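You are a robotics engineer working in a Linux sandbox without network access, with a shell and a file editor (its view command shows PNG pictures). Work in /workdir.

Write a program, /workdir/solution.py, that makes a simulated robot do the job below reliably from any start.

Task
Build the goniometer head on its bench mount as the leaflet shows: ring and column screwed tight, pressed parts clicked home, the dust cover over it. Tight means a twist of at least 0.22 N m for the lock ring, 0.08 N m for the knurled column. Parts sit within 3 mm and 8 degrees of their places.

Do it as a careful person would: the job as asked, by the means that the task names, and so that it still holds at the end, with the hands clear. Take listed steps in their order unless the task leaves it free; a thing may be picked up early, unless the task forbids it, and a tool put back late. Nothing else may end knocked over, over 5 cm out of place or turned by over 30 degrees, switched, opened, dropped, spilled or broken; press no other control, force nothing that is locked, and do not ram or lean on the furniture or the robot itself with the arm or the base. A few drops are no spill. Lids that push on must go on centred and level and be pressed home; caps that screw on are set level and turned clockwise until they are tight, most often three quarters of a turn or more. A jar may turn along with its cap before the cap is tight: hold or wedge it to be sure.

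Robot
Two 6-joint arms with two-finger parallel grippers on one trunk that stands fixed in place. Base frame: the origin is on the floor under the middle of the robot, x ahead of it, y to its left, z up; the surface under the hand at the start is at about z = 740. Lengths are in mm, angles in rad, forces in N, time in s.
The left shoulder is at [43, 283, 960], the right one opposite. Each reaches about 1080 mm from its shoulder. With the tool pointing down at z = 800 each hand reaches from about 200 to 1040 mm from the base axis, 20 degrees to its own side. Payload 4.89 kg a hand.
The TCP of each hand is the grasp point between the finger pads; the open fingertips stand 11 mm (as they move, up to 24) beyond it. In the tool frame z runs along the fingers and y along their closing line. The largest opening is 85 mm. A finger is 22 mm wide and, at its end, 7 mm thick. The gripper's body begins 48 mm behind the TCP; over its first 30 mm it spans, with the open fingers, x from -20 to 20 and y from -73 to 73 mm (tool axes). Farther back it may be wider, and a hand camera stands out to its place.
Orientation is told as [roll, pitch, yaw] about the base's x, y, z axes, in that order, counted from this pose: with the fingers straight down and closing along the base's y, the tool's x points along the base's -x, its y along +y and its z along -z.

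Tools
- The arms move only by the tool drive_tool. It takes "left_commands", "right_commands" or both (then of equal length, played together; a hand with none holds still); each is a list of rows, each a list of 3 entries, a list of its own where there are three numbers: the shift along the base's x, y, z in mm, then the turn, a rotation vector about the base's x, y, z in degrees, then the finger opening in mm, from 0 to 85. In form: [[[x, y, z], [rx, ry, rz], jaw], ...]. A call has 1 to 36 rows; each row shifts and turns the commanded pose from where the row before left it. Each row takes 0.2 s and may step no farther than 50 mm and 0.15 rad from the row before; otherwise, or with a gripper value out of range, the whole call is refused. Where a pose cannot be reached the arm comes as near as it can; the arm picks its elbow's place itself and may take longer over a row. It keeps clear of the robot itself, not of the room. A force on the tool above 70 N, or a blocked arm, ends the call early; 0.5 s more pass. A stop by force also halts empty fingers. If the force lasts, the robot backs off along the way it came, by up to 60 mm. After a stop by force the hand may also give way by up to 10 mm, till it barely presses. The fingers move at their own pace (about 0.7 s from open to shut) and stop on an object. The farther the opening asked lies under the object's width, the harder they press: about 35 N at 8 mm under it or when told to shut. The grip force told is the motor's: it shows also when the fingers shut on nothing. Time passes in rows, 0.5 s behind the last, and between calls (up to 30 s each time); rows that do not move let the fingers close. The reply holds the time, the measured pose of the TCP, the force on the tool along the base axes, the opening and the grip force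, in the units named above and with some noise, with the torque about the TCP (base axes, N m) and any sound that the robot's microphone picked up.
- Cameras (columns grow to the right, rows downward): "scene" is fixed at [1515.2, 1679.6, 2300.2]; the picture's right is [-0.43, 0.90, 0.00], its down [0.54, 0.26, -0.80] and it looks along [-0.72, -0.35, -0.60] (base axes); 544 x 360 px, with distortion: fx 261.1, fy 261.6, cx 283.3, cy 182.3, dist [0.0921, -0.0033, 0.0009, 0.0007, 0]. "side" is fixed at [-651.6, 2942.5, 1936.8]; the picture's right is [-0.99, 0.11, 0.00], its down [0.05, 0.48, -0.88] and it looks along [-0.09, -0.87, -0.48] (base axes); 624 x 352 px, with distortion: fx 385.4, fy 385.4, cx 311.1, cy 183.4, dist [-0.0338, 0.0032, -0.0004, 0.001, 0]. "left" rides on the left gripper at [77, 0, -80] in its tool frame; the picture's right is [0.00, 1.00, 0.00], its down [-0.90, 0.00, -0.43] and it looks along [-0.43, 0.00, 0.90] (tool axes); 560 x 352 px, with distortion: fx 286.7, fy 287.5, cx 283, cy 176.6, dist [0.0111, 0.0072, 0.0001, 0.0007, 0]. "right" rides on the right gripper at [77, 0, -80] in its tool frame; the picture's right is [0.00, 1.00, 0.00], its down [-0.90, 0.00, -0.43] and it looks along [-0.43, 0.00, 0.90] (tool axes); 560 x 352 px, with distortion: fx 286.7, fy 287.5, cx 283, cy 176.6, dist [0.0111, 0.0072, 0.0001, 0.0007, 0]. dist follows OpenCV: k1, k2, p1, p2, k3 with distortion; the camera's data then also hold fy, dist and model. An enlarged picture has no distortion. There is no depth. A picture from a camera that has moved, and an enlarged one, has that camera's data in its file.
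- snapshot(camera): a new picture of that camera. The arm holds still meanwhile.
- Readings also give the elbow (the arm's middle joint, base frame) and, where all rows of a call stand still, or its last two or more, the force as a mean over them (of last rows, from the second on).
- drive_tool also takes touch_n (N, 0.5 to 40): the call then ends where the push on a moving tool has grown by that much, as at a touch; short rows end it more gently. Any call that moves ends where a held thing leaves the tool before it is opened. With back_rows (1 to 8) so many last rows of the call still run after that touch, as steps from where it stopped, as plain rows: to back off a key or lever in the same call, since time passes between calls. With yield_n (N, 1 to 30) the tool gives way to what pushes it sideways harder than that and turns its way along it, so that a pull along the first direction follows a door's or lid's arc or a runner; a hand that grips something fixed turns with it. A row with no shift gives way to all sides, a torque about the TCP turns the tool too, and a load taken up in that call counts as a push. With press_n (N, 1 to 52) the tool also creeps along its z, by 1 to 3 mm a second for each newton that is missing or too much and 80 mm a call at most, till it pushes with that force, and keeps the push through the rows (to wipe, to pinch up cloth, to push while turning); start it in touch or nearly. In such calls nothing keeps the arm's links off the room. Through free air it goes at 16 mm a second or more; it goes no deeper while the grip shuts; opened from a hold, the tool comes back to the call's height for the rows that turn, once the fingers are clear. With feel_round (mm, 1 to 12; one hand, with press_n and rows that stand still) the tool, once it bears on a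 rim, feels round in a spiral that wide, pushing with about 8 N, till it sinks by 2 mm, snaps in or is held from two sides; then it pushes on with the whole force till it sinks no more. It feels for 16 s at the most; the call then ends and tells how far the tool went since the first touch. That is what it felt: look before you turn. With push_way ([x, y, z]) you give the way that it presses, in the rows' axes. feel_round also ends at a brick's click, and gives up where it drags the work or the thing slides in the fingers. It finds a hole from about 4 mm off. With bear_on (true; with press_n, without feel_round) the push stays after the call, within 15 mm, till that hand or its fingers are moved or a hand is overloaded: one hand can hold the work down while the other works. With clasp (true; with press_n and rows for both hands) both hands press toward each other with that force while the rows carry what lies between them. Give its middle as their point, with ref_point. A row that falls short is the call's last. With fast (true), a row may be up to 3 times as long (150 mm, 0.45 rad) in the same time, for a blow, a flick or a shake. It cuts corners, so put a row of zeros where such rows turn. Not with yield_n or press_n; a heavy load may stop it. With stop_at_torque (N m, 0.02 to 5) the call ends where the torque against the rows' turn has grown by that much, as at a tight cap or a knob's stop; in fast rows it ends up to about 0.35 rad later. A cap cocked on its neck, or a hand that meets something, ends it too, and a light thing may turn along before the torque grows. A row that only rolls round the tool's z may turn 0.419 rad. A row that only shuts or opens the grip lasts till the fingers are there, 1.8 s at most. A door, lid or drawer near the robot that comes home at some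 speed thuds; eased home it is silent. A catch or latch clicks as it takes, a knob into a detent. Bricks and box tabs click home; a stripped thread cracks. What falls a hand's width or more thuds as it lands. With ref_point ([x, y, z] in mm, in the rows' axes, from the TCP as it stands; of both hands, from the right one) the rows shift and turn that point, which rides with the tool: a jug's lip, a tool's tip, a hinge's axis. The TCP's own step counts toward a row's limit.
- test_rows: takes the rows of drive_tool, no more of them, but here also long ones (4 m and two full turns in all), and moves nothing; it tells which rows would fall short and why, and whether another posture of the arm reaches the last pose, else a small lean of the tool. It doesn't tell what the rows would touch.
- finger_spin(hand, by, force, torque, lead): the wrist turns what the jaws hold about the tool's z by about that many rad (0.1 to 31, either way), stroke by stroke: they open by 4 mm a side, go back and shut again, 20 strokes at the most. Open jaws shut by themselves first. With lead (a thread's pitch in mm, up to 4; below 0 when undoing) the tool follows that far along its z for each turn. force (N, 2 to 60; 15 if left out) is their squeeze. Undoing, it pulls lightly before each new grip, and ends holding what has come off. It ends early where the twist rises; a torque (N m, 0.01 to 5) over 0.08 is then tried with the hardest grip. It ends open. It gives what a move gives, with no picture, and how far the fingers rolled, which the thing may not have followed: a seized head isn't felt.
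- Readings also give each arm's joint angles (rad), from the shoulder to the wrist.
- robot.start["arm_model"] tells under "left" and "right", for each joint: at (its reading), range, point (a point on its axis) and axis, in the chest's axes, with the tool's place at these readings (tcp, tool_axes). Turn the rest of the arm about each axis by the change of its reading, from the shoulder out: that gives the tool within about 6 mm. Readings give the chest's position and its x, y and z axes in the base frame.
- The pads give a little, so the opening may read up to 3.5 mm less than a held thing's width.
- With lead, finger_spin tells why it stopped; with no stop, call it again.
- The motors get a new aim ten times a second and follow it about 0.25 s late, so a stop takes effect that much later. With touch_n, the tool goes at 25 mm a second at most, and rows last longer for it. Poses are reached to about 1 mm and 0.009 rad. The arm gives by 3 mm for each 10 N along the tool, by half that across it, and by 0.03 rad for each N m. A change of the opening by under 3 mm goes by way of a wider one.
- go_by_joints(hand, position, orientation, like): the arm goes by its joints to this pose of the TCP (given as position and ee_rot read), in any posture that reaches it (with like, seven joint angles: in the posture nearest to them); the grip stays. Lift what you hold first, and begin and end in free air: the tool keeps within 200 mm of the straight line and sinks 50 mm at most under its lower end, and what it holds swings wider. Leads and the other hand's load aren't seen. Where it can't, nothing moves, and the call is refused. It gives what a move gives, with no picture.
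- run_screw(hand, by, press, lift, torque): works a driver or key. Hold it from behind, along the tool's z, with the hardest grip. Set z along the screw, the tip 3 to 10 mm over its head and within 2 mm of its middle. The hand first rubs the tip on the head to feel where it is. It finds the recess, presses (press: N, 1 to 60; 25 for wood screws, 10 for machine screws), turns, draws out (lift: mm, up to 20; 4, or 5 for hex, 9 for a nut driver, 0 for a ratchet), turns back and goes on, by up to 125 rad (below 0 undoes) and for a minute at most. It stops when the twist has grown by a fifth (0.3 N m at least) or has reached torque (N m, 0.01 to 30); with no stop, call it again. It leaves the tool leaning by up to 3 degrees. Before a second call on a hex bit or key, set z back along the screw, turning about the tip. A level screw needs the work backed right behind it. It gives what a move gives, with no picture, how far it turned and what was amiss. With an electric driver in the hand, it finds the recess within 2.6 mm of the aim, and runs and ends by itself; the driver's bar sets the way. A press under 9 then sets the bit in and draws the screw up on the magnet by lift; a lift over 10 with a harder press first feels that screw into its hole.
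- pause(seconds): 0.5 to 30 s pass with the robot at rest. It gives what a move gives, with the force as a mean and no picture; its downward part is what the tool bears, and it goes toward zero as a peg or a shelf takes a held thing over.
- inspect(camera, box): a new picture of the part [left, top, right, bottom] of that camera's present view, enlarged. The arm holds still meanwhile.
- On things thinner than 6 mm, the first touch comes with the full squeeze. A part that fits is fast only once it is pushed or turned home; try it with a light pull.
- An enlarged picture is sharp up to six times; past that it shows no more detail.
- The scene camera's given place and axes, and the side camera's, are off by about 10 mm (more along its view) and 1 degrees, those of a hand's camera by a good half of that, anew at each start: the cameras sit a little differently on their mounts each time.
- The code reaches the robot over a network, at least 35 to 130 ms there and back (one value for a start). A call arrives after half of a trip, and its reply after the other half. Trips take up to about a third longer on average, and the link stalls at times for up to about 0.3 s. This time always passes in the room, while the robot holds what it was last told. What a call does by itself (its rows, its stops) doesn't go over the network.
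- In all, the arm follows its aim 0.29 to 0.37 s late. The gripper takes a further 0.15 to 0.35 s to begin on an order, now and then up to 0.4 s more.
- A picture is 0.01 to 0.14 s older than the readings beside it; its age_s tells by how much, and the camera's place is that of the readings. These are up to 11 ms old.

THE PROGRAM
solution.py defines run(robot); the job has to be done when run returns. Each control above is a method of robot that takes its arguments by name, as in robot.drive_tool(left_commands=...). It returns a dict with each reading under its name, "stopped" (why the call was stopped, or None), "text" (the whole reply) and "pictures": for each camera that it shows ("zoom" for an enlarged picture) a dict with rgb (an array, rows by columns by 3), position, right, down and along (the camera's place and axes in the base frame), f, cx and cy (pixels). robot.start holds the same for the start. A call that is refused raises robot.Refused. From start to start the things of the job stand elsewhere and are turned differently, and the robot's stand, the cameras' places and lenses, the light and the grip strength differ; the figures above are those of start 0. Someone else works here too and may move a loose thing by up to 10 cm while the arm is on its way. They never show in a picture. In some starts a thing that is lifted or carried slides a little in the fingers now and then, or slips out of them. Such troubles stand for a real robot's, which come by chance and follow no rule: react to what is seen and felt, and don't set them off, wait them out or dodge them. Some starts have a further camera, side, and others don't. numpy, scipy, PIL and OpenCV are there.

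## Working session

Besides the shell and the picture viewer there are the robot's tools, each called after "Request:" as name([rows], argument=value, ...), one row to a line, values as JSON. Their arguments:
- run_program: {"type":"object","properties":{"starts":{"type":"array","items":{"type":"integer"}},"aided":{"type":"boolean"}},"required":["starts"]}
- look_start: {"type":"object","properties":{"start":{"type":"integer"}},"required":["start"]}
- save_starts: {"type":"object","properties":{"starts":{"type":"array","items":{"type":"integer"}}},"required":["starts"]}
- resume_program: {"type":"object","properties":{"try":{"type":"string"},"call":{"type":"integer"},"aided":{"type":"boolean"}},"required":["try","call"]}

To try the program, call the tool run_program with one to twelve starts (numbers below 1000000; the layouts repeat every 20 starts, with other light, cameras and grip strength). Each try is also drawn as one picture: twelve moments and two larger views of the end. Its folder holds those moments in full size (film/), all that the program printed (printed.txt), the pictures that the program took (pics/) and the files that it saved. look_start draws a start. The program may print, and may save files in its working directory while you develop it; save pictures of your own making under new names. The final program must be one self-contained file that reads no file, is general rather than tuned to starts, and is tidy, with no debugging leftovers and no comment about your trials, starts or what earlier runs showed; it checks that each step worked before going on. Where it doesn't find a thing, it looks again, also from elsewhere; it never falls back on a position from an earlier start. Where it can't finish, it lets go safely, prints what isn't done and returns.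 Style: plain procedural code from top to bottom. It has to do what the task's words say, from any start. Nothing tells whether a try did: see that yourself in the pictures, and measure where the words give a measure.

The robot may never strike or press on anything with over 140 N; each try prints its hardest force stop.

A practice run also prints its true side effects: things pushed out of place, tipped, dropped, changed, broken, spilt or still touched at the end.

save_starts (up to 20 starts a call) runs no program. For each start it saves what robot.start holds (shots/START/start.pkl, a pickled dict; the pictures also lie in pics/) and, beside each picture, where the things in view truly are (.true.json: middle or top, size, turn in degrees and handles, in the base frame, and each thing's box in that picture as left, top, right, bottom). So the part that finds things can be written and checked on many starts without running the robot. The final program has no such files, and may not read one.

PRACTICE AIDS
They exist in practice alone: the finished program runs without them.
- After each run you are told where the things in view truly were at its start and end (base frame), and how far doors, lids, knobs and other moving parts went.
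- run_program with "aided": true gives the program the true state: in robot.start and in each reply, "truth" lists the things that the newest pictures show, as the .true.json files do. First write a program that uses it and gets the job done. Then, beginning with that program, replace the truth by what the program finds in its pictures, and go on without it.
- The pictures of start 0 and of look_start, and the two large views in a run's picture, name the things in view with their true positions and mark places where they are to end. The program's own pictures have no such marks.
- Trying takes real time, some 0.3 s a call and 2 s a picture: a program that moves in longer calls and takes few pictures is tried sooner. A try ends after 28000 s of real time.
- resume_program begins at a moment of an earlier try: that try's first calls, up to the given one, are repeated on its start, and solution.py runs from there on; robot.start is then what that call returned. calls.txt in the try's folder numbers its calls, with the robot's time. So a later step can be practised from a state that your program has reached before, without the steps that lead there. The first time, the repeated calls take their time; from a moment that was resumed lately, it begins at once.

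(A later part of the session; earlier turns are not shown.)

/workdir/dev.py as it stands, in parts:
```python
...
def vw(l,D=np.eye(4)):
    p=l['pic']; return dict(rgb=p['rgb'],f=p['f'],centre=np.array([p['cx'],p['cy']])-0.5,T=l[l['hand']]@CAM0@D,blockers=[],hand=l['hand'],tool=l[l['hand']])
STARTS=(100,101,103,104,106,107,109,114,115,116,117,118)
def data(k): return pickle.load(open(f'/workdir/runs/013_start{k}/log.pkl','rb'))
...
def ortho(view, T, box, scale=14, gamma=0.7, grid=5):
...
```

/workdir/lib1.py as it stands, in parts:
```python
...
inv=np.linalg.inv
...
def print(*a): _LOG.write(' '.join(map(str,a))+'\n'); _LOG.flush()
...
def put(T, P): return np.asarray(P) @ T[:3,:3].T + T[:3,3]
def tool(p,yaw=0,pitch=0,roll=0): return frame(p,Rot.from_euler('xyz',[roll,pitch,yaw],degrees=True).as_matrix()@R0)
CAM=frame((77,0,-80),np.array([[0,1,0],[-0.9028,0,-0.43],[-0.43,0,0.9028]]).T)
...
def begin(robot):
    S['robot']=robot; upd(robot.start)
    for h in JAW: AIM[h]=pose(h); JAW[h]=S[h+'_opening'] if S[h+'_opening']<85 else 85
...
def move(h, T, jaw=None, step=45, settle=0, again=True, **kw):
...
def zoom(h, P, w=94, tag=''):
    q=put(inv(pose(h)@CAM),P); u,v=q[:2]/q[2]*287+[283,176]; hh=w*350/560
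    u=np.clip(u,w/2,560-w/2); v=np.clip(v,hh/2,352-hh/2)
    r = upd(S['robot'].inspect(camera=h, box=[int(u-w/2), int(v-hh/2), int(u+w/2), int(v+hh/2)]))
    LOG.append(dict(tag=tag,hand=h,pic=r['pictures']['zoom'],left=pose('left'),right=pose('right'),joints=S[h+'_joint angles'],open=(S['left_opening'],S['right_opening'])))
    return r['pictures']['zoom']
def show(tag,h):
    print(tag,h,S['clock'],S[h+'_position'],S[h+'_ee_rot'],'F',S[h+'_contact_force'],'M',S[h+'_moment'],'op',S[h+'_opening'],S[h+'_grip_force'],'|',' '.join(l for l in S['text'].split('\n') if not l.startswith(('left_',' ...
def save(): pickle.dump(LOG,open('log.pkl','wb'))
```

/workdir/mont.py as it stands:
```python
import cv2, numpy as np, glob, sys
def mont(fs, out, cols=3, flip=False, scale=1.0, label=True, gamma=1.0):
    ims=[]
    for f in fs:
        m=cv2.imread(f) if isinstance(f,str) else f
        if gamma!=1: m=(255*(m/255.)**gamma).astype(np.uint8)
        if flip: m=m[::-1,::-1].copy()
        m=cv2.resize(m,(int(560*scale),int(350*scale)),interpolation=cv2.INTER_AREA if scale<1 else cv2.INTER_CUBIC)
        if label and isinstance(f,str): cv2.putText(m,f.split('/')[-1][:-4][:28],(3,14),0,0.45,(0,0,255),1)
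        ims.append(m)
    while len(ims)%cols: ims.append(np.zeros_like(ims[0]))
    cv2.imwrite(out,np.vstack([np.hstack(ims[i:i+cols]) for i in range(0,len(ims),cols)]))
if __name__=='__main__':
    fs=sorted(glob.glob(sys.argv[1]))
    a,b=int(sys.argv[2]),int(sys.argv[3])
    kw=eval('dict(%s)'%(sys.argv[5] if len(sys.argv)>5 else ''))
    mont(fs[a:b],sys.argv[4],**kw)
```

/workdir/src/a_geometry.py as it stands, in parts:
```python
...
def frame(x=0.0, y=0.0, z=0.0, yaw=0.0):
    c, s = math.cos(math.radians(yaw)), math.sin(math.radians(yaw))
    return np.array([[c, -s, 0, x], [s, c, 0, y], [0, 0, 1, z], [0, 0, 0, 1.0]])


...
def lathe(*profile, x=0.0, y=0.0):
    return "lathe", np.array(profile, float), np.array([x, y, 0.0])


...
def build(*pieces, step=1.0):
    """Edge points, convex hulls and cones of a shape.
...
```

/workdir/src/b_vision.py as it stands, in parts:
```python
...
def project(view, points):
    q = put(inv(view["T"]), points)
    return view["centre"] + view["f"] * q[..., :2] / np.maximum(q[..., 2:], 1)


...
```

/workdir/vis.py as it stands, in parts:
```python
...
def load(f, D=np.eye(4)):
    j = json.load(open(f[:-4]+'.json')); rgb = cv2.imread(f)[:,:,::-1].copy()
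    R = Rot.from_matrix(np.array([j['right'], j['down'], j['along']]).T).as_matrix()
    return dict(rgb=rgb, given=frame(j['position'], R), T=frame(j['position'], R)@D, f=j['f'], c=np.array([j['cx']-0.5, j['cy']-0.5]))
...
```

View /workdir/v/a.png

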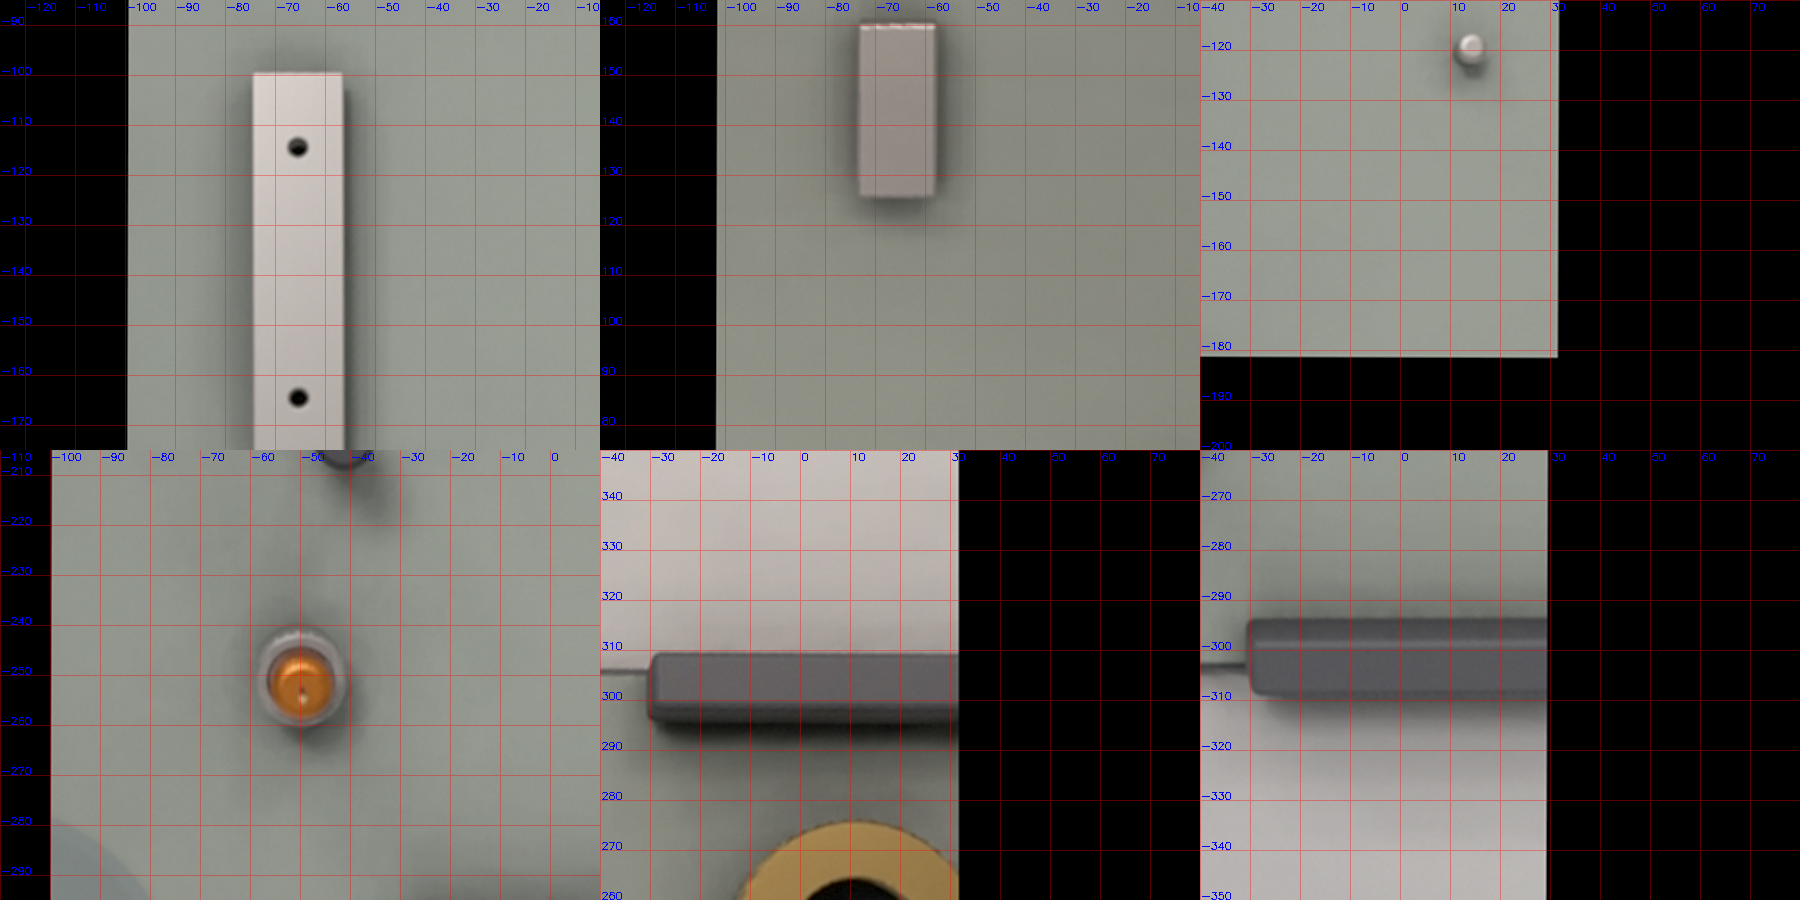

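```bash
cd /workdir && cat > c8.py <<'E'
from dev import *
Ds=pickle.load(open('D.pkl','rb'))
S={'plate':lambda h:build(box(-74,-56,-180,-100,0,h)),'block':lambda h:build(box(-72.5,-57.5,125.5,160.5,0,h)),'peg':lambda h:build(lathe((2.5,0),(2.5,h),x=15,y=-120)),'peg2':lambda h:build(lathe((2.5,0),(2.5,h),x=15,y=-190)),'holder':lambda h:build(lathe((8.5,0),(8.5,h),x=-50,y=-250)),'handle':lambda h:build(box(-30,70,298,310,0,h))}
sets=[]
for k in (101,104,117,115):
    L=data(k); m=[t for t in L[-1]['truth'] if t['name']=='bench mount'][0]; Mt=frame(*m['centre'][:2],748)
    sets.append((Mt,[vw(l,Ds[k,l['hand']]) for l in L if l['tag']=='survey']))
for n,f in S.items():
    out=[]
    for h in range(3,20):
        sh=f(h); r=[fit(sh,Mt,vs,(2,2,.01,1e-4,1e-4,1e-3),(1.5,1,0.6)) for Mt,vs in sets]
        out.append((np.mean([q for T,q in r]),h,np.mean([(inv(Mt)@T)[:2,3] for (T,q),(Mt,vs) in zip(r,sets)],0)))
    print(n,[('%.2f'%q,h,d.round(1).tolist()) for q,h,d in sorted(out,key=lambda o:-o[0])[:3]])
L=pickle.load(open('runs/007_start8/log.pkl','rb'))
print([(i,l['tag'],l['hand']) for i,l in enumerate(L)])
E
OMP_NUM_THREADS=1 python3 c8.py
```

```text
plate [('0.82', 8, [-0.1, 0.3]), ('0.77', 7, [0.1, 0.4]), ('0.66', 9, [-0.4, 0.2])]
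block [('0.65', 7, [0.1, -0.2]), ('0.64', 8, [-0.2, -0.0]), ('0.61', 9, [-0.3, 0.1])]
peg [('0.55', 6, [-0.2, 0.3]), ('0.53', 7, [-0.2, 0.1]), ('0.53', 5, [-0.0, 0.4])]
peg2 [('0.54', 6, [-0.4, 0.1]), ('0.52', 7, [-0.6, 0.1]), ('0.51', 5, [-0.2, 0.1])]
holder [('0.58', 17, [-0.5, 0.0]), ('0.56', 18, [-0.6, 0.1]), ('0.56', 11, [-0.5, 0.1])]
handle [('0.39', 18, [-0.4, 0.0]), ('0.39', 17, [-0.3, 0.1]), ('0.39', 19, [-0.4, -0.2])]
[(0, 'head base', 'right'), (1, 'head base own', 'left'), (2, 'head base', 'right'), (3, 'head base', 'right'), (4, 'head base', 'right'), (5, 'lock ring', 'right'), (6, 'lock ring own', 'left'), (7, 'lock ring', 'right'), (8, 'lock ring', 'right'), (9, 'lock ring', 'right'), (10, 'lower slide', 'right'), (11, 'lower slide own', 'left'), (12, 'lower slide', 'right'), (13, 'lower slide', 'right'), (14, 'lower slide', 'right'), (15, 'upper slide', 'right'), (16, 'upper slide own', 'left'), (17, 'upper slide', 'right'), (18, 'upper slide', 'right'), (19, 'upper slide', 'right'), (20, 'rail plate', 'left'), (21, 'rail plate own', 'right'), (22, 'rail plate', 'left'), (23, 'rail plate', 'left'), (24, 'rail plate', 'left'), (25, 'knurled column', 'left'), (26, 'knurled column own', 'right'), (27, 'knurled column', 'left'), (28, 'knurled column', 'left'), (29, 'knurled column', 'left'), (30, 'pin cup', 'left'), (31, 'pin cup own', 'right'), (32, 'pin cup', 'left'), (33, 'pin cup', 'left'), (34, 'pin cup', 'left'), (35, 'stop pin', 'left'), (36, 'stop pin own', 'right'), (37, 'stop pin', 'left'), (38, 'stop pin', 'left'), (39, 'stop pin', 'left'), (40, 'orange sample pin', 'left'), (41, 'orange sample pin own', 'right'), (42, 'orange sample pin', 'left'), (43, 'orange sample pin', 'left'), (44, 'orange sample pin', 'left')]
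```

```bash
cd /workdir && ls runs/007_start8/pics | sed 's/.*_//' | sort | uniq -c; ls runs/007_start8/pics/*.png | tail -8; ls runs/00[2-6]*/pics/*.png | wc -l; cat > c9.py <<'E'
from dev import *
L=pickle.load(open('runs/007_start8/log.pkl','rb'))
mont([L[i]['pic']['rgb'][::-1,::-1,::-1].copy() for i in (0,2,3,4,25,27,28,29,30,32,33,34,35,37,38,39,40,42,43,44)],'v/a.png',4,scale=0.75,gamma=0.7)
E
python3 c9.py
```

```text
      1 left.json
      1 left.png
      1 right.json
      1 right.png
      1 scene.json
      1 scene.png
      1 side.json
      1 side.png
     45 zoom.json
     45 zoom.png
runs/007_start8/pics/187_zoom.png
runs/007_start8/pics/189_zoom.png
runs/007_start8/pics/191_zoom.png
runs/007_start8/pics/204_zoom.png
runs/007_start8/pics/205_zoom.png
runs/007_start8/pics/208_zoom.png
runs/007_start8/pics/210_zoom.png
runs/007_start8/pics/212_zoom.png
119
```

View /workdir/v/a.png

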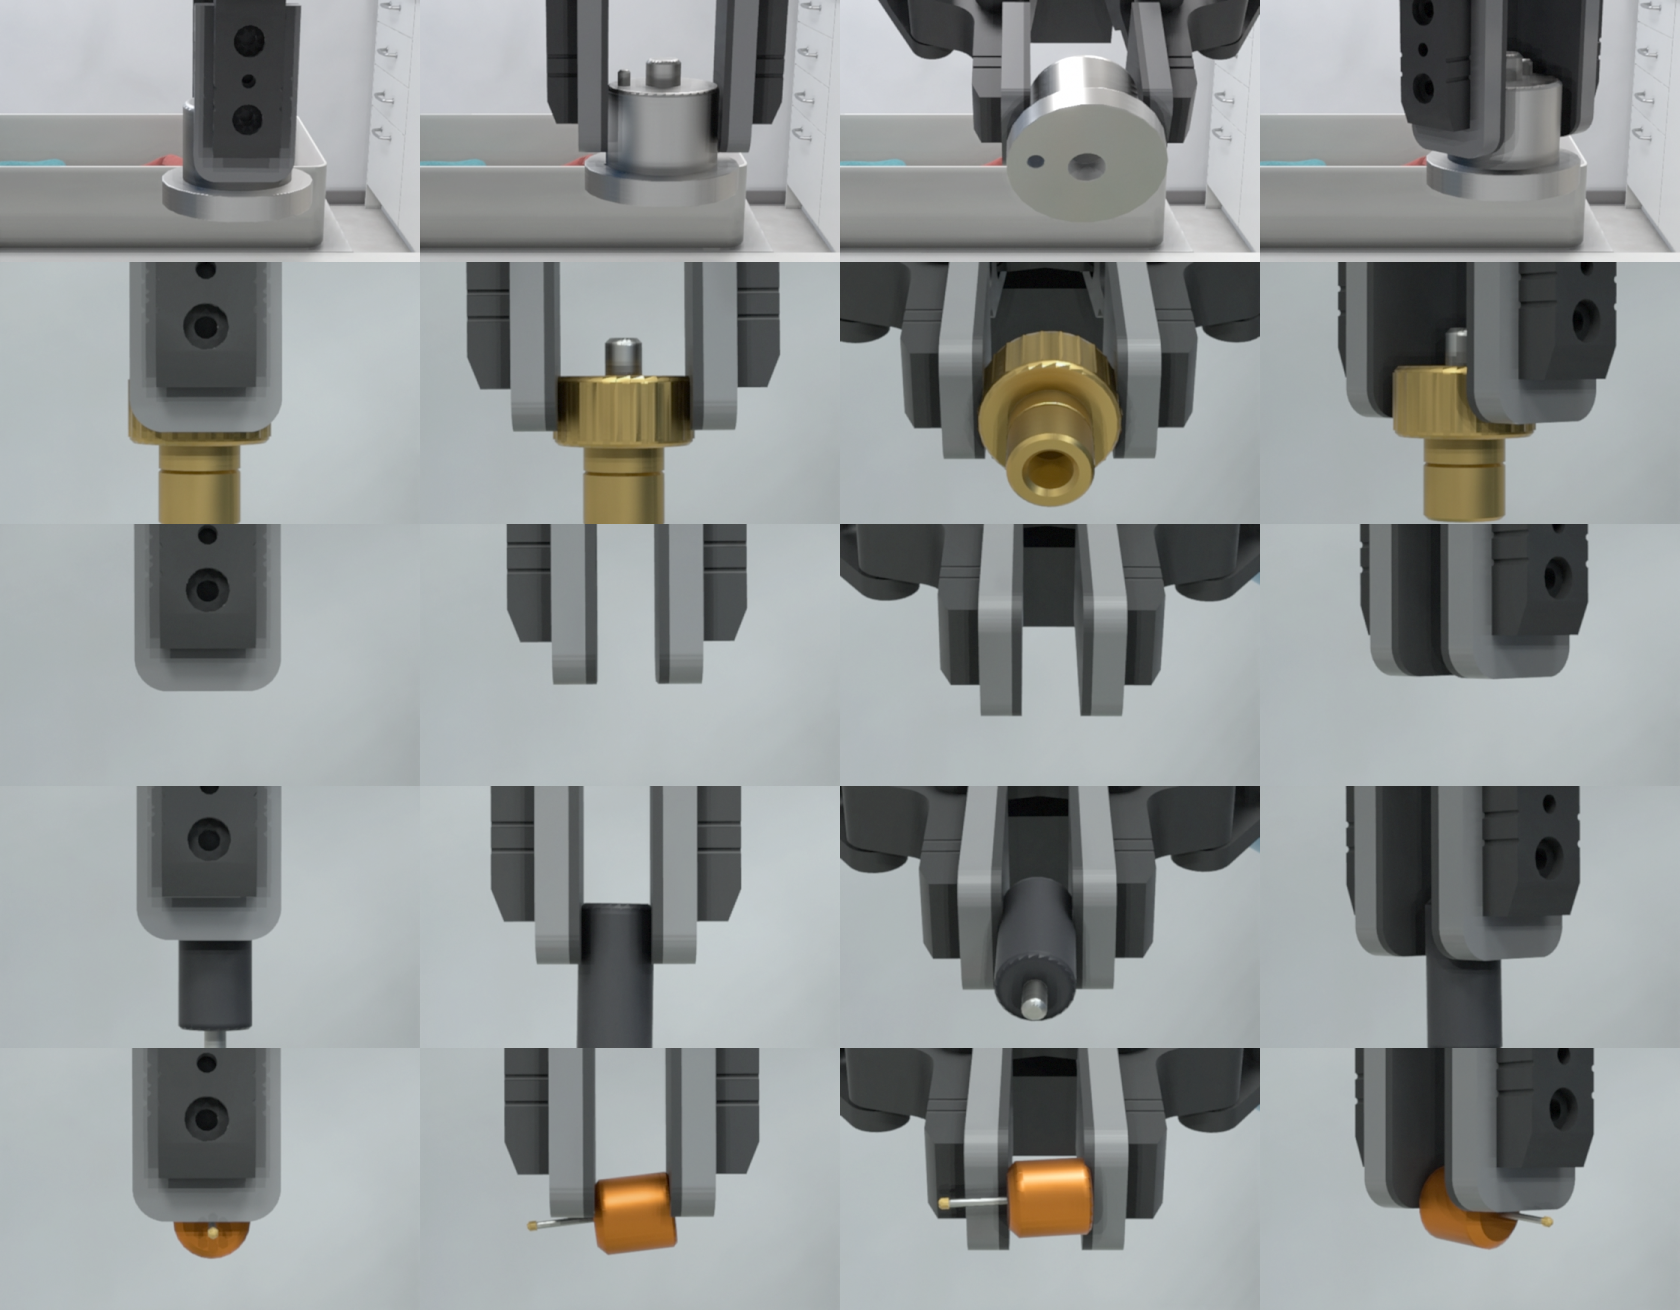

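```bash
cd /workdir && cat > e3.py <<'E'
def run(robot):
    begin(robot)
    P=np.array([560,-130,1000.])
    move('right',tool(P,0),settle=3)
    A=tool(Z,-90,-(90-25.5)); A[:3,3]=P+[0,0,110]-put(A@CAM,[0,0,420])
    move('left',frame((0,120,60))@AIM['left']); move('left',A,settle=3); show('left','left')
    for yaw,jaw in ((0,85),(90,85),(90,50),(90,15),(180,15)):
        move('right',tool(P,yaw),jaw=jaw,settle=6)
        zoom('left',P+[0,0,110],440,(yaw,jaw))
    print(robot.test_rows(right_commands=[[[0,0,0],[0,0,170],50]]))
    print(robot.test_rows(right_commands=[[[0,0,0],[0,0,-300],50],[[100,0,-100],[0,50,0],50]]))
    print(robot.test_rows(right_commands=[[[-450,0,0],[0,0,0],50]]))
    print(robot.test_rows(right_commands=[[[0,0,0],[0,0,-180],50],[[0,500,0],[0,0,0],50]]))
    save()
E
cat lib1.py lib2.py e3.py > solution.py
```

```text
(no output)
```

Request:
run_program(starts=[19], aided=true)

```text
start 19: the program ran to its end; ended at 26 s after 18 calls; force stops 0; side effects: none; picture: runs/014_start19/film.png
truly, at the start (base frame, mm): head base middle [721.0, 39.0, 763.0], turned 93.0 degrees; lower slide middle [512.0, 219.0, 757.0], turned 134.0 degrees; upper slide middle [591.0, -132.0, 758.0], turned 153.0 degrees; orange sample pin middle [570.0, -280.0, 771.0], turned -90.0 degrees; dust cover middle [728.0, -172.0, 828.0], turned 118.0 degrees; lock ring middle [715.0, 265.0, 756.0], turned -11.0 degrees; rail plate middle [625.0, 187.0, 755.0], turned 146.0 degrees; stop pin middle [494.0, -105.0, 755.0], turned -75.0 degrees; stop pin middle [542.0, -96.0, 763.0], turned -38.0 degrees; knurled column middle [690.0, -292.0, 763.0], turned 30.0 degrees; pin cup middle [768.0, -53.0, 755.0], turned 123.0 degrees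; bench mount middle [620.0, -30.0, 767.0], turned -90.0 degrees; goniometer head board middle [640.0, -30.0, 752.0], turned -90.0 degrees; goniometer head leaflet middle [904.0, -48.0, 873.0], turned -92.0 degrees
truly, at the end (base frame, mm): head base middle [721.0, 39.0, 763.0], turned 93.0 degrees; lower slide middle [512.0, 219.0, 757.0], turned 134.0 degrees; upper slide middle [591.0, -132.0, 758.0], turned 153.0 degrees; orange sample pin middle [570.0, -280.0, 771.0], turned -90.0 degrees; dust cover middle [728.0, -172.0, 828.0], turned 118.0 degrees; lock ring middle [715.0, 265.0, 756.0], turned -11.0 degrees; rail plate middle [625.0, 187.0, 755.0], turned 146.0 degrees; stop pin middle [494.0, -105.0, 755.0], turned -75.0 degrees; stop pin middle [542.0, -96.0, 763.0], turned -38.0 degrees; knurled column middle [690.0, -292.0, 763.0], turned 30.0 degrees; pin cup middle [768.0, -53.0, 755.0], turned 123.0 degrees; bench mount middle [620.0, -30.0, 767.0], turned -90.0 degrees; goniometer head board middle [640.0, -30.0, 752.0], turned -90.0 degrees; goniometer head leaflet middle [904.0, -48.0, 873.0], turned -92.0 degrees
```

```bash
cd /workdir && cat runs/014_start19/log.txt | cut -c1-600; cat > c9.py <<'E'
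from dev import *
L=pickle.load(open('runs/014_start19/log.pkl','rb')); ims=[]
for l in L[:4]:
    v=vw(l); T=l['right'].copy()
    # plane with x = tool x or y, y = -tool z
    a=T[:3,0] if l['tag'][0]==0 else T[:3,1]; P=T.copy(); P[:3,0]=a; P[:3,1]=-T[:3,2]; P[:3,2]=np.cross(P[:3,0],P[:3,1])
    ims.append(ortho(v,P,(-120,120,-30,290) if l['tag'][0]==0 else (-90,90,-30,290),scale=2.3,grid=20))
cv2.imwrite('v/a.png',np.hstack(ims))
E
python3 c9.py
```

```text
left left 8.9 [559.7, 184.7, 1143.8] [-0.007, -1.122, -1.567] F [-0.3, 0.2, 0.3] M [-0.03, 0.0, 0.01] op 85.1 0.0 | 
{'stopped': None, 'text': 'right hand would fall short: row 1 (row 1: joint 6 at its end (1 is at the shoulder); short by 1.0 mm and 2.758 rad; another posture of the arm reaches the last pose)', 'right hand would fall short': 'row 1 (row 1: joint 6 at its end (1 is at the shoulder); short by 1.0 mm and 2.758 rad; another posture of the arm reaches the last pose)', 'truth': [{'name': 'head base', 'centre': [721.0, 39.0, 763.0], 'size': [36.0, 36.0, 30.0], 'yaw': 93.0, 'tilt': 0, 'foot_top_z': [748.0, 778.0]}, {'name': 'lower slide', 'centre': [512.0, 219.0, 757.0], 'size': [30.0, 50.0, 19.0], 
{'stopped': None, 'text': 'every row is in reach', 'every row is in reach': '', 'truth': [{'name': 'head base', 'centre': [721.0, 39.0, 763.0], 'size': [36.0, 36.0, 30.0], 'yaw': 93.0, 'tilt': 0, 'foot_top_z': [748.0, 778.0]}, {'name': 'lower slide', 'centre': [512.0, 219.0, 757.0], 'size': [30.0, 50.0, 19.0], 'yaw': 134.0, 'tilt': 0, 'foot_top_z': [748.0, 767.0]}, {'name': 'upper slide', 'centre': [591.0, -132.0, 758.0], 'size': [30.0, 30.0, 20.0], 'yaw': 153.0, 'tilt': 0, 'foot_top_z': [748.0, 768.0]}, {'name': 'orange sample pin', 'centre': [570.0, -280.0, 771.0], 'size': [12.0, 12.0, 22.0]
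{'stopped': None, 'text': 'every row is in reach', 'every row is in reach': '', 'truth': [{'name': 'head base', 'centre': [721.0, 39.0, 763.0], 'size': [36.0, 36.0, 30.0], 'yaw': 93.0, 'tilt': 0, 'foot_top_z': [748.0, 778.0]}, {'name': 'lower slide', 'centre': [512.0, 219.0, 757.0], 'size': [30.0, 50.0, 19.0], 'yaw': 134.0, 'tilt': 0, 'foot_top_z': [748.0, 767.0]}, {'name': 'upper slide', 'centre': [591.0, -132.0, 758.0], 'size': [30.0, 30.0, 20.0], 'yaw': 153.0, 'tilt': 0, 'foot_top_z': [748.0, 768.0]}, {'name': 'orange sample pin', 'centre': [570.0, -280.0, 771.0], 'size': [12.0, 12.0, 22.0]
{'stopped': None, 'text': 'right hand would fall short: row 2 (row 2: the arm would meet the other arm; short by 175.0 mm and 0.0 rad; no clear posture reaches the last pose from here)', 'right hand would fall short': 'row 2 (row 2: the arm would meet the other arm; short by 175.0 mm and 0.0 rad; no clear posture reaches the last pose from here)', 'truth': [{'name': 'head base', 'centre': [721.0, 39.0, 763.0], 'size': [36.0, 36.0, 30.0], 'yaw': 93.0, 'tilt': 0, 'foot_top_z': [748.0, 778.0]}, {'name': 'lower slide', 'centre': [512.0, 219.0, 757.0], 'size': [30.0, 50.0, 19.0], 'yaw': 134.0, 'til
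```

View /workdir/v/a.png

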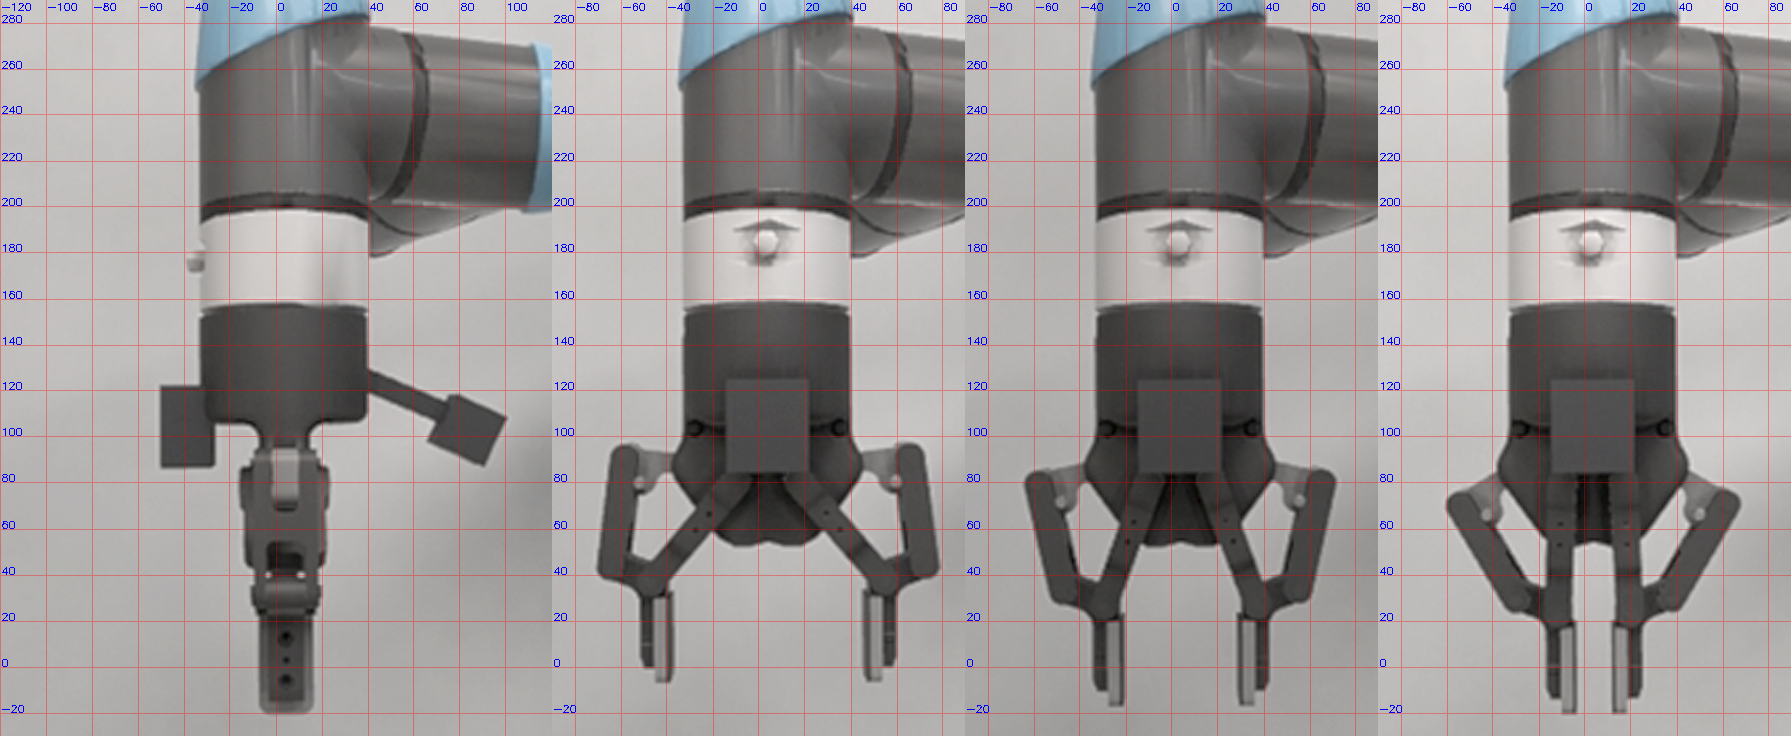

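```bash
cd /workdir && python3 - <<'E'
import pickle,numpy as np
np.set_printoptions(precision=3,suppress=True,linewidth=200)
for k in (0,7):
    s=pickle.load(open(f'shots/{k}/start.pkl','rb'))
    print([x for x in s if x not in('pictures',)])
    for h in ('left','right')[:2 if k==0 else 1]:
        m=s['arm_model'][h]
        for a,b in m.items(): print(h,a,np.array(b).tolist())
        print(s[h+'_joint angles'],s[h+'_position'],s[h+'_elbow'])
    print(s['chest position'],s['chest axes'])
for k in range(20):
    s=pickle.load(open(f'shots/{k}/start.pkl','rb')); print(k,s['left_position'],s['right_position'],s['left_ee_rot'],s['chest position'],s['left_opening'],list(s['pictures']))
E
```

```text
['stopped', 'text', 'clock', 'left_position', 'left_ee_rot', 'left_contact_force', 'left_moment', 'left_opening', 'left_grip_force', 'left_joint angles', 'left_elbow', 'right_position', 'right_ee_rot', 'right_contact_force', 'right_moment', 'right_opening', 'right_grip_force', 'right_joint angles', 'right_elbow', 'chest position', 'chest axes', 'arm_model']
left at [0.12392, 0.29636, 0.0, 1.45159, 1.74812, 1.5708, 0.12374]
left range [[-2.96706, 2.96706], [-1.65806, 1.95477], [0.0, 0.0], [0.03491, 2.86234], [-1.15192, 4.76475], [-2.96706, 2.96706], [-3.05433, 3.05433]]
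left point [[60.0, 420.0, 0.0], [43.0, 283.1, 0.0], [43.0, 283.1, 0.0], [182.3, 397.7, 406.5], [565.2, 350.0, 337.4], [549.5, 224.0, 337.4], [648.7, 211.7, 237.4]]
left axis [[0.0, 0.0, -1.0], [0.1236, 0.9923, 0.0], [0.0, 0.0, 0.0], [0.1236, 0.9923, 0.0], [-0.1236, -0.9923, 0.0], [0.9923, -0.1236, 0.0001], [-0.0001, 0.0001, 1.0]]
left slides [False, False, False, False, False, False, False]
left tcp [648.8, 211.6, 95.4]
left tool_axes [[-1.0, 0.0001, -0.0001], [0.0001, 1.0, -0.0001], [0.0001, -0.0001, -1.0]]
[0.124, 0.297, 0.0, 1.452, 1.749, 1.571, 0.124] [648.7, 211.7, 1055.4] [182.4, 395.9, 1362.6]
right at [-0.09948, -0.0192, 0.0, 1.84481, 1.82561, 1.5708, -0.09948]
right range [[-2.96706, 2.96706], [-1.65806, 1.95477], [0.0, 0.0], [0.03491, 2.86234], [-1.15192, 4.76475], [-2.96706, 2.96706], [-3.05433, 3.05433]]
right point [[60.0, -420.0, 0.0], [73.7, -282.7, 0.0], [73.7, -282.7, 0.0], [52.6, -412.2, 424.9], [430.1, -449.9, 326.1], [442.7, -323.5, 326.1], [542.2, -333.4, 226.1]]
right axis [[0.0, 0.0, 1.0], [0.0993, 0.9951, 0.0], [0.0, 0.0, 0.0], [0.0993, 0.9951, 0.0], [-0.0993, -0.9951, 0.0], [-0.9951, 0.0993, 0.0], [0.0, 0.0001, -1.0]]
right slides [False, False, False, False, False, False, False]
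right tcp [542.2, -333.4, 84.1]
right tool_axes [[-1.0, 0.0, 0.0], [0.0, 1.0, 0.0001], [0.0, 0.0001, -1.0]]
[-0.099, -0.019, 0.0, 1.845, 1.826, 1.571, -0.099] [542.2, -333.4, 1043.9] [52.8, -410.6, 1387.9]
[-0.1, 0.1, 960.0] [[1.0, 0.0, 0.0], [0.0, 1.0, 0.0], [0.0, 0.0, 1.0]]
['stopped', 'text', 'clock', 'left_position', 'left_ee_rot', 'left_contact_force', 'left_moment', 'left_opening', 'left_grip_force', 'left_joint angles', 'left_elbow', 'right_position', 'right_ee_rot', 'right_contact_force', 'right_moment', 'right_opening', 'right_grip_force', 'right_joint angles', 'right_elbow', 'chest position', 'chest axes', 'arm_model']
left at [0.06144, 0.31992, 0.0, 1.52018, 1.8401, 1.5708, 0.06178]
left range [[-2.96706, 2.96706], [-1.65806, 1.95477], [0.0, 0.0], [0.03491, 2.86234], [-1.15192, 4.76475], [-2.96706, 2.96706], [-3.05433, 3.05433]]
left point [[60.0, 420.0, 0.0], [51.5, 282.3, 0.0], [51.5, 282.3, 0.0], [192.9, 404.8, 403.4], [570.1, 381.6, 299.2], [562.3, 254.9, 299.2], [662.1, 248.7, 199.2]]
left axis [[0.0, 0.0, -1.0], [0.0614, 0.9981, 0.0], [0.0, 0.0, 0.0], [0.0614, 0.9981, 0.0], [-0.0614, -0.9981, 0.0], [0.9981, -0.0614, 0.0], [0.0, 0.0, 1.0]]
left slides [False, False, False, False, False, False, False]
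left tcp [662.1, 248.7, 57.1]
left tool_axes [[-1.0, -0.0004, 0.0], [-0.0004, 1.0, 0.0], [0.0, 0.0, -1.0]]
[0.061, 0.319, 0.0, 1.52, 1.84, 1.571, 0.061] [662.1, 249.0, 1016.9] [189.5, 403.8, 1363.6]
[-0.1, -0.1, 960.1] [[1.0, 0.0004, 0.0], [-0.0004, 1.0, 0.0], [0.0, 0.0, 1.0]]
0 [648.7, 211.7, 1055.4] [542.2, -333.4, 1043.9] [0.0, 0.0, 0.0] [-0.1, 0.1, 960.0] 85.1 ['scene', 'right', 'left', 'side']
1 [605.7, 272.3, 1083.0] [607.5, -329.1, 1095.2] [0.0, 0.0, 0.002] [0.0, 0.1, 960.1] 85.1 ['scene', 'right', 'left', 'side']
2 [603.4, 232.4, 1077.8] [627.2, -380.7, 1070.4] [0.0, 0.0, 0.002] [0.1, 0.1, 960.0] 85.1 ['scene', 'right', 'left', 'side']
3 [628.5, 282.1, 1065.3] [582.7, -339.2, 1049.1] [0.0, 0.0, 0.002] [-0.0, 0.0, 960.0] 85.2 ['scene', 'right', 'left', 'side']
4 [607.7, 192.4, 1006.5] [561.0, -354.9, 1010.8] [0.001, 0.0, 0.0] [0.1, -0.2, 959.9] 85.3 ['scene', 'right', 'left', 'side']
5 [550.9, 103.8, 1102.4] [521.6, -313.7, 1041.8] [0.0, 0.0, 0.0] [0.1, 0.1, 959.7] 85.2 ['scene', 'right', 'left', 'side']
6 [695.5, 293.0, 1035.3] [597.7, -326.5, 1035.3] [0.0, 0.0, 0.0] [0.1, 0.0, 960.1] 85.1 ['scene', 'right', 'left', 'side']
7 [662.1, 249.0, 1016.9] [602.6, -377.0, 1088.9] [0.0, 0.0, 0.0] [-0.1, -0.1, 960.1] 85.2 ['scene', 'right', 'left', 'side']
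8 [641.5, 267.4, 1003.6] [601.6, -269.9, 1046.2] [0.0, 0.0, 0.0] [-0.1, -0.1, 959.9] 85.0 ['scene', 'right', 'left', 'side']
9 [609.5, 319.5, 1008.9] [629.6, -298.3, 1096.8] [0.0, 0.0, 0.002] [-0.1, 0.2, 960.1] 85.2 ['scene', 'right', 'left', 'side']
10 [680.6, 280.2, 1026.8] [547.8, -257.4, 998.2] [0.0, 0.0, 0.0] [0.0, 0.1, 959.8] 85.2 ['scene', 'right', 'left', 'side']
11 [522.8, 202.4, 1038.9] [592.1, -237.6, 1028.3] [0.0, 0.0, 0.0] [-0.1, 0.1, 959.9] 85.1 ['scene', 'right', 'left', 'side']
12 [519.4, 210.8, 1085.6] [586.7, -160.3, 1058.0] [0.0, 0.0, 0.0] [0.1, 0.0, 960.1] 84.9 ['scene', 'right', 'left', 'side']
13 [597.6, 121.9, 1015.0] [618.6, -340.7, 1008.5] [0.0, 0.0, 0.0] [0.1, -0.1, 959.9] 85.0 ['scene', 'right', 'left', 'side']
14 [551.7, 97.6, 1054.0] [585.6, -343.7, 1097.7] [0.0, 0.0, 0.0] [0.1, -0.0, 960.1] 85.0 ['scene', 'right', 'left', 'side']
15 [550.3, 107.4, 1071.5] [659.0, -422.9, 1066.4] [0.0, 0.0, 0.0] [0.1, 0.0, 960.0] 85.2 ['scene', 'right', 'left', 'side']
16 [547.9, 116.9, 1045.5] [644.9, -338.0, 1089.8] [0.0, 0.0, 0.002] [-0.3, 0.0, 960.0] 85.2 ['scene', 'right', 'left', 'side']
17 [678.6, 191.0, 1016.9] [575.4, -397.5, 1027.0] [0.0, 0.0, 0.0] [-0.0, 0.0, 960.1] 85.4 ['scene', 'right', 'left', 'side']
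18 [585.5, 187.2, 1013.1] [642.3, -362.0, 1015.0] [0.0, 0.0, 0.0] [-0.1, 0.1, 960.0] 85.3 ['scene', 'right', 'left', 'side']
19 [629.2, 218.6, 1016.8] [563.7, -248.2, 1057.7] [0.0, 0.0, 0.0] [0.0, 0.1, 959.9] 85.1 ['scene', 'right', 'left', 'side']
```

```bash
cd /workdir && cat >> dev.py <<'E'
NAME={'base':'head base','ring':'lock ring','rail':'rail plate','lower':'lower slide','upper':'upper slide','pin':'stop pin','column':'knurled column','cup':'pin cup','sample':'orange sample pin','cover':'dust cover','mount':'bench mount'}
KIND={v:k for k,v in NAME.items()}
E
cat > c10.py <<'E'
from dev import *
Ds=pickle.load(open('D.pkl','rb')); acc={}
for k in STARTS:
    for l in data(k):
        if l['tag'][0] in 'ABC' and l['tag'][1]['tilt']==0:
            t=l['tag'][1]; n=KIND[t['name']]
            if n=='cover' or (k==116 and n=='lower'): continue
            v=vw(l,Ds[k,l['hand']]); o={'rail':(0,5),'lower':(-5,0)}.get(n,(0,0))
            T=frame(*t['centre'][:2],t['foot_top_z'][0],t['yaw']+90)@frame(-o[0],-o[1])
            m=np.zeros(v['rgb'].shape[:2],np.uint8)
            for c in SHAPES[n]['corners']: cv2.fillConvexPoly(m,cv2.convexHull(project(v,put(T,c)).astype(np.int32)),1)
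            if m.sum()<50: continue
            c=np.median(v['rgb'][m>0],axis=0); b=np.median(v['rgb'][m==0],axis=0)
            h=cv2.cvtColor(c.astype(np.float32)[None,None]/255,cv2.COLOR_RGB2HSV)[0,0]
            acc.setdefault(n,[]).append([(h[0]+60)%360-60,h[1],h[2],c.max()/b.max()])
for n,a in acc.items(): print(n,len(a),*np.percentile(a,[0,10,50,90,100],axis=0).T)
E
OMP_NUM_THREADS=1 python3 c10.py
```

```text
base 29 [25.71 26.48 40.   49.07 60.  ] [0.05 0.09 0.12 0.16 0.19] [0.29 0.31 0.42 0.46 0.5 ] [0.59 0.66 0.79 0.95 1.03]
ring 30 [34.29 35.48 38.27 40.37 41.33] [0.56 0.59 0.62 0.64 0.66] [0.29 0.34 0.45 0.6  0.69] [0.75 0.8  0.94 1.11 1.19]
upper 30 [4.67 5.09 5.65 6.32 6.35] [0.78 0.8  0.83 0.85 0.86] [0.35 0.4  0.58 0.73 0.83] [0.79 0.87 1.09 1.33 1.35]
lower 24 [220.   220.   220.75 221.54 221.74] [0.67 0.67 0.7  0.72 0.74] [0.31 0.36 0.52 0.65 0.8 ] [0.71 0.74 1.01 1.17 1.26]
rail 25 [25.   26.1  33.   47.66 48.  ] [0.06 0.09 0.13 0.22 0.26] [0.34 0.36 0.52 0.69 0.75] [0.77 0.81 1.02 1.21 1.31]
pin 51 [-60. -30.  40. 240. 270.] [0.   0.02 0.04 0.11 0.14] [0.12 0.15 0.18 0.22 0.44] [0.27 0.3  0.36 0.44 0.71]
sample 31 [23.72 24.26 25.2  26.15 26.67] [0.83 0.84 0.86 0.89 0.9 ] [0.33 0.36 0.46 0.55 0.68] [0.86 0.87 0.93 1.08 1.09]
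column 31 [36.16 37.85 39.05 41.38 41.79] [0.58 0.6  0.62 0.65 0.67] [0.29 0.32 0.38 0.54 0.62] [0.61 0.69 0.82 0.99 1.08]
cup 25 [-60.   0. 210. 240. 240.] [0.   0.03 0.07 0.1  0.15] [0.08 0.1  0.13 0.18 0.21] [0.21 0.22 0.25 0.3  0.32]
```

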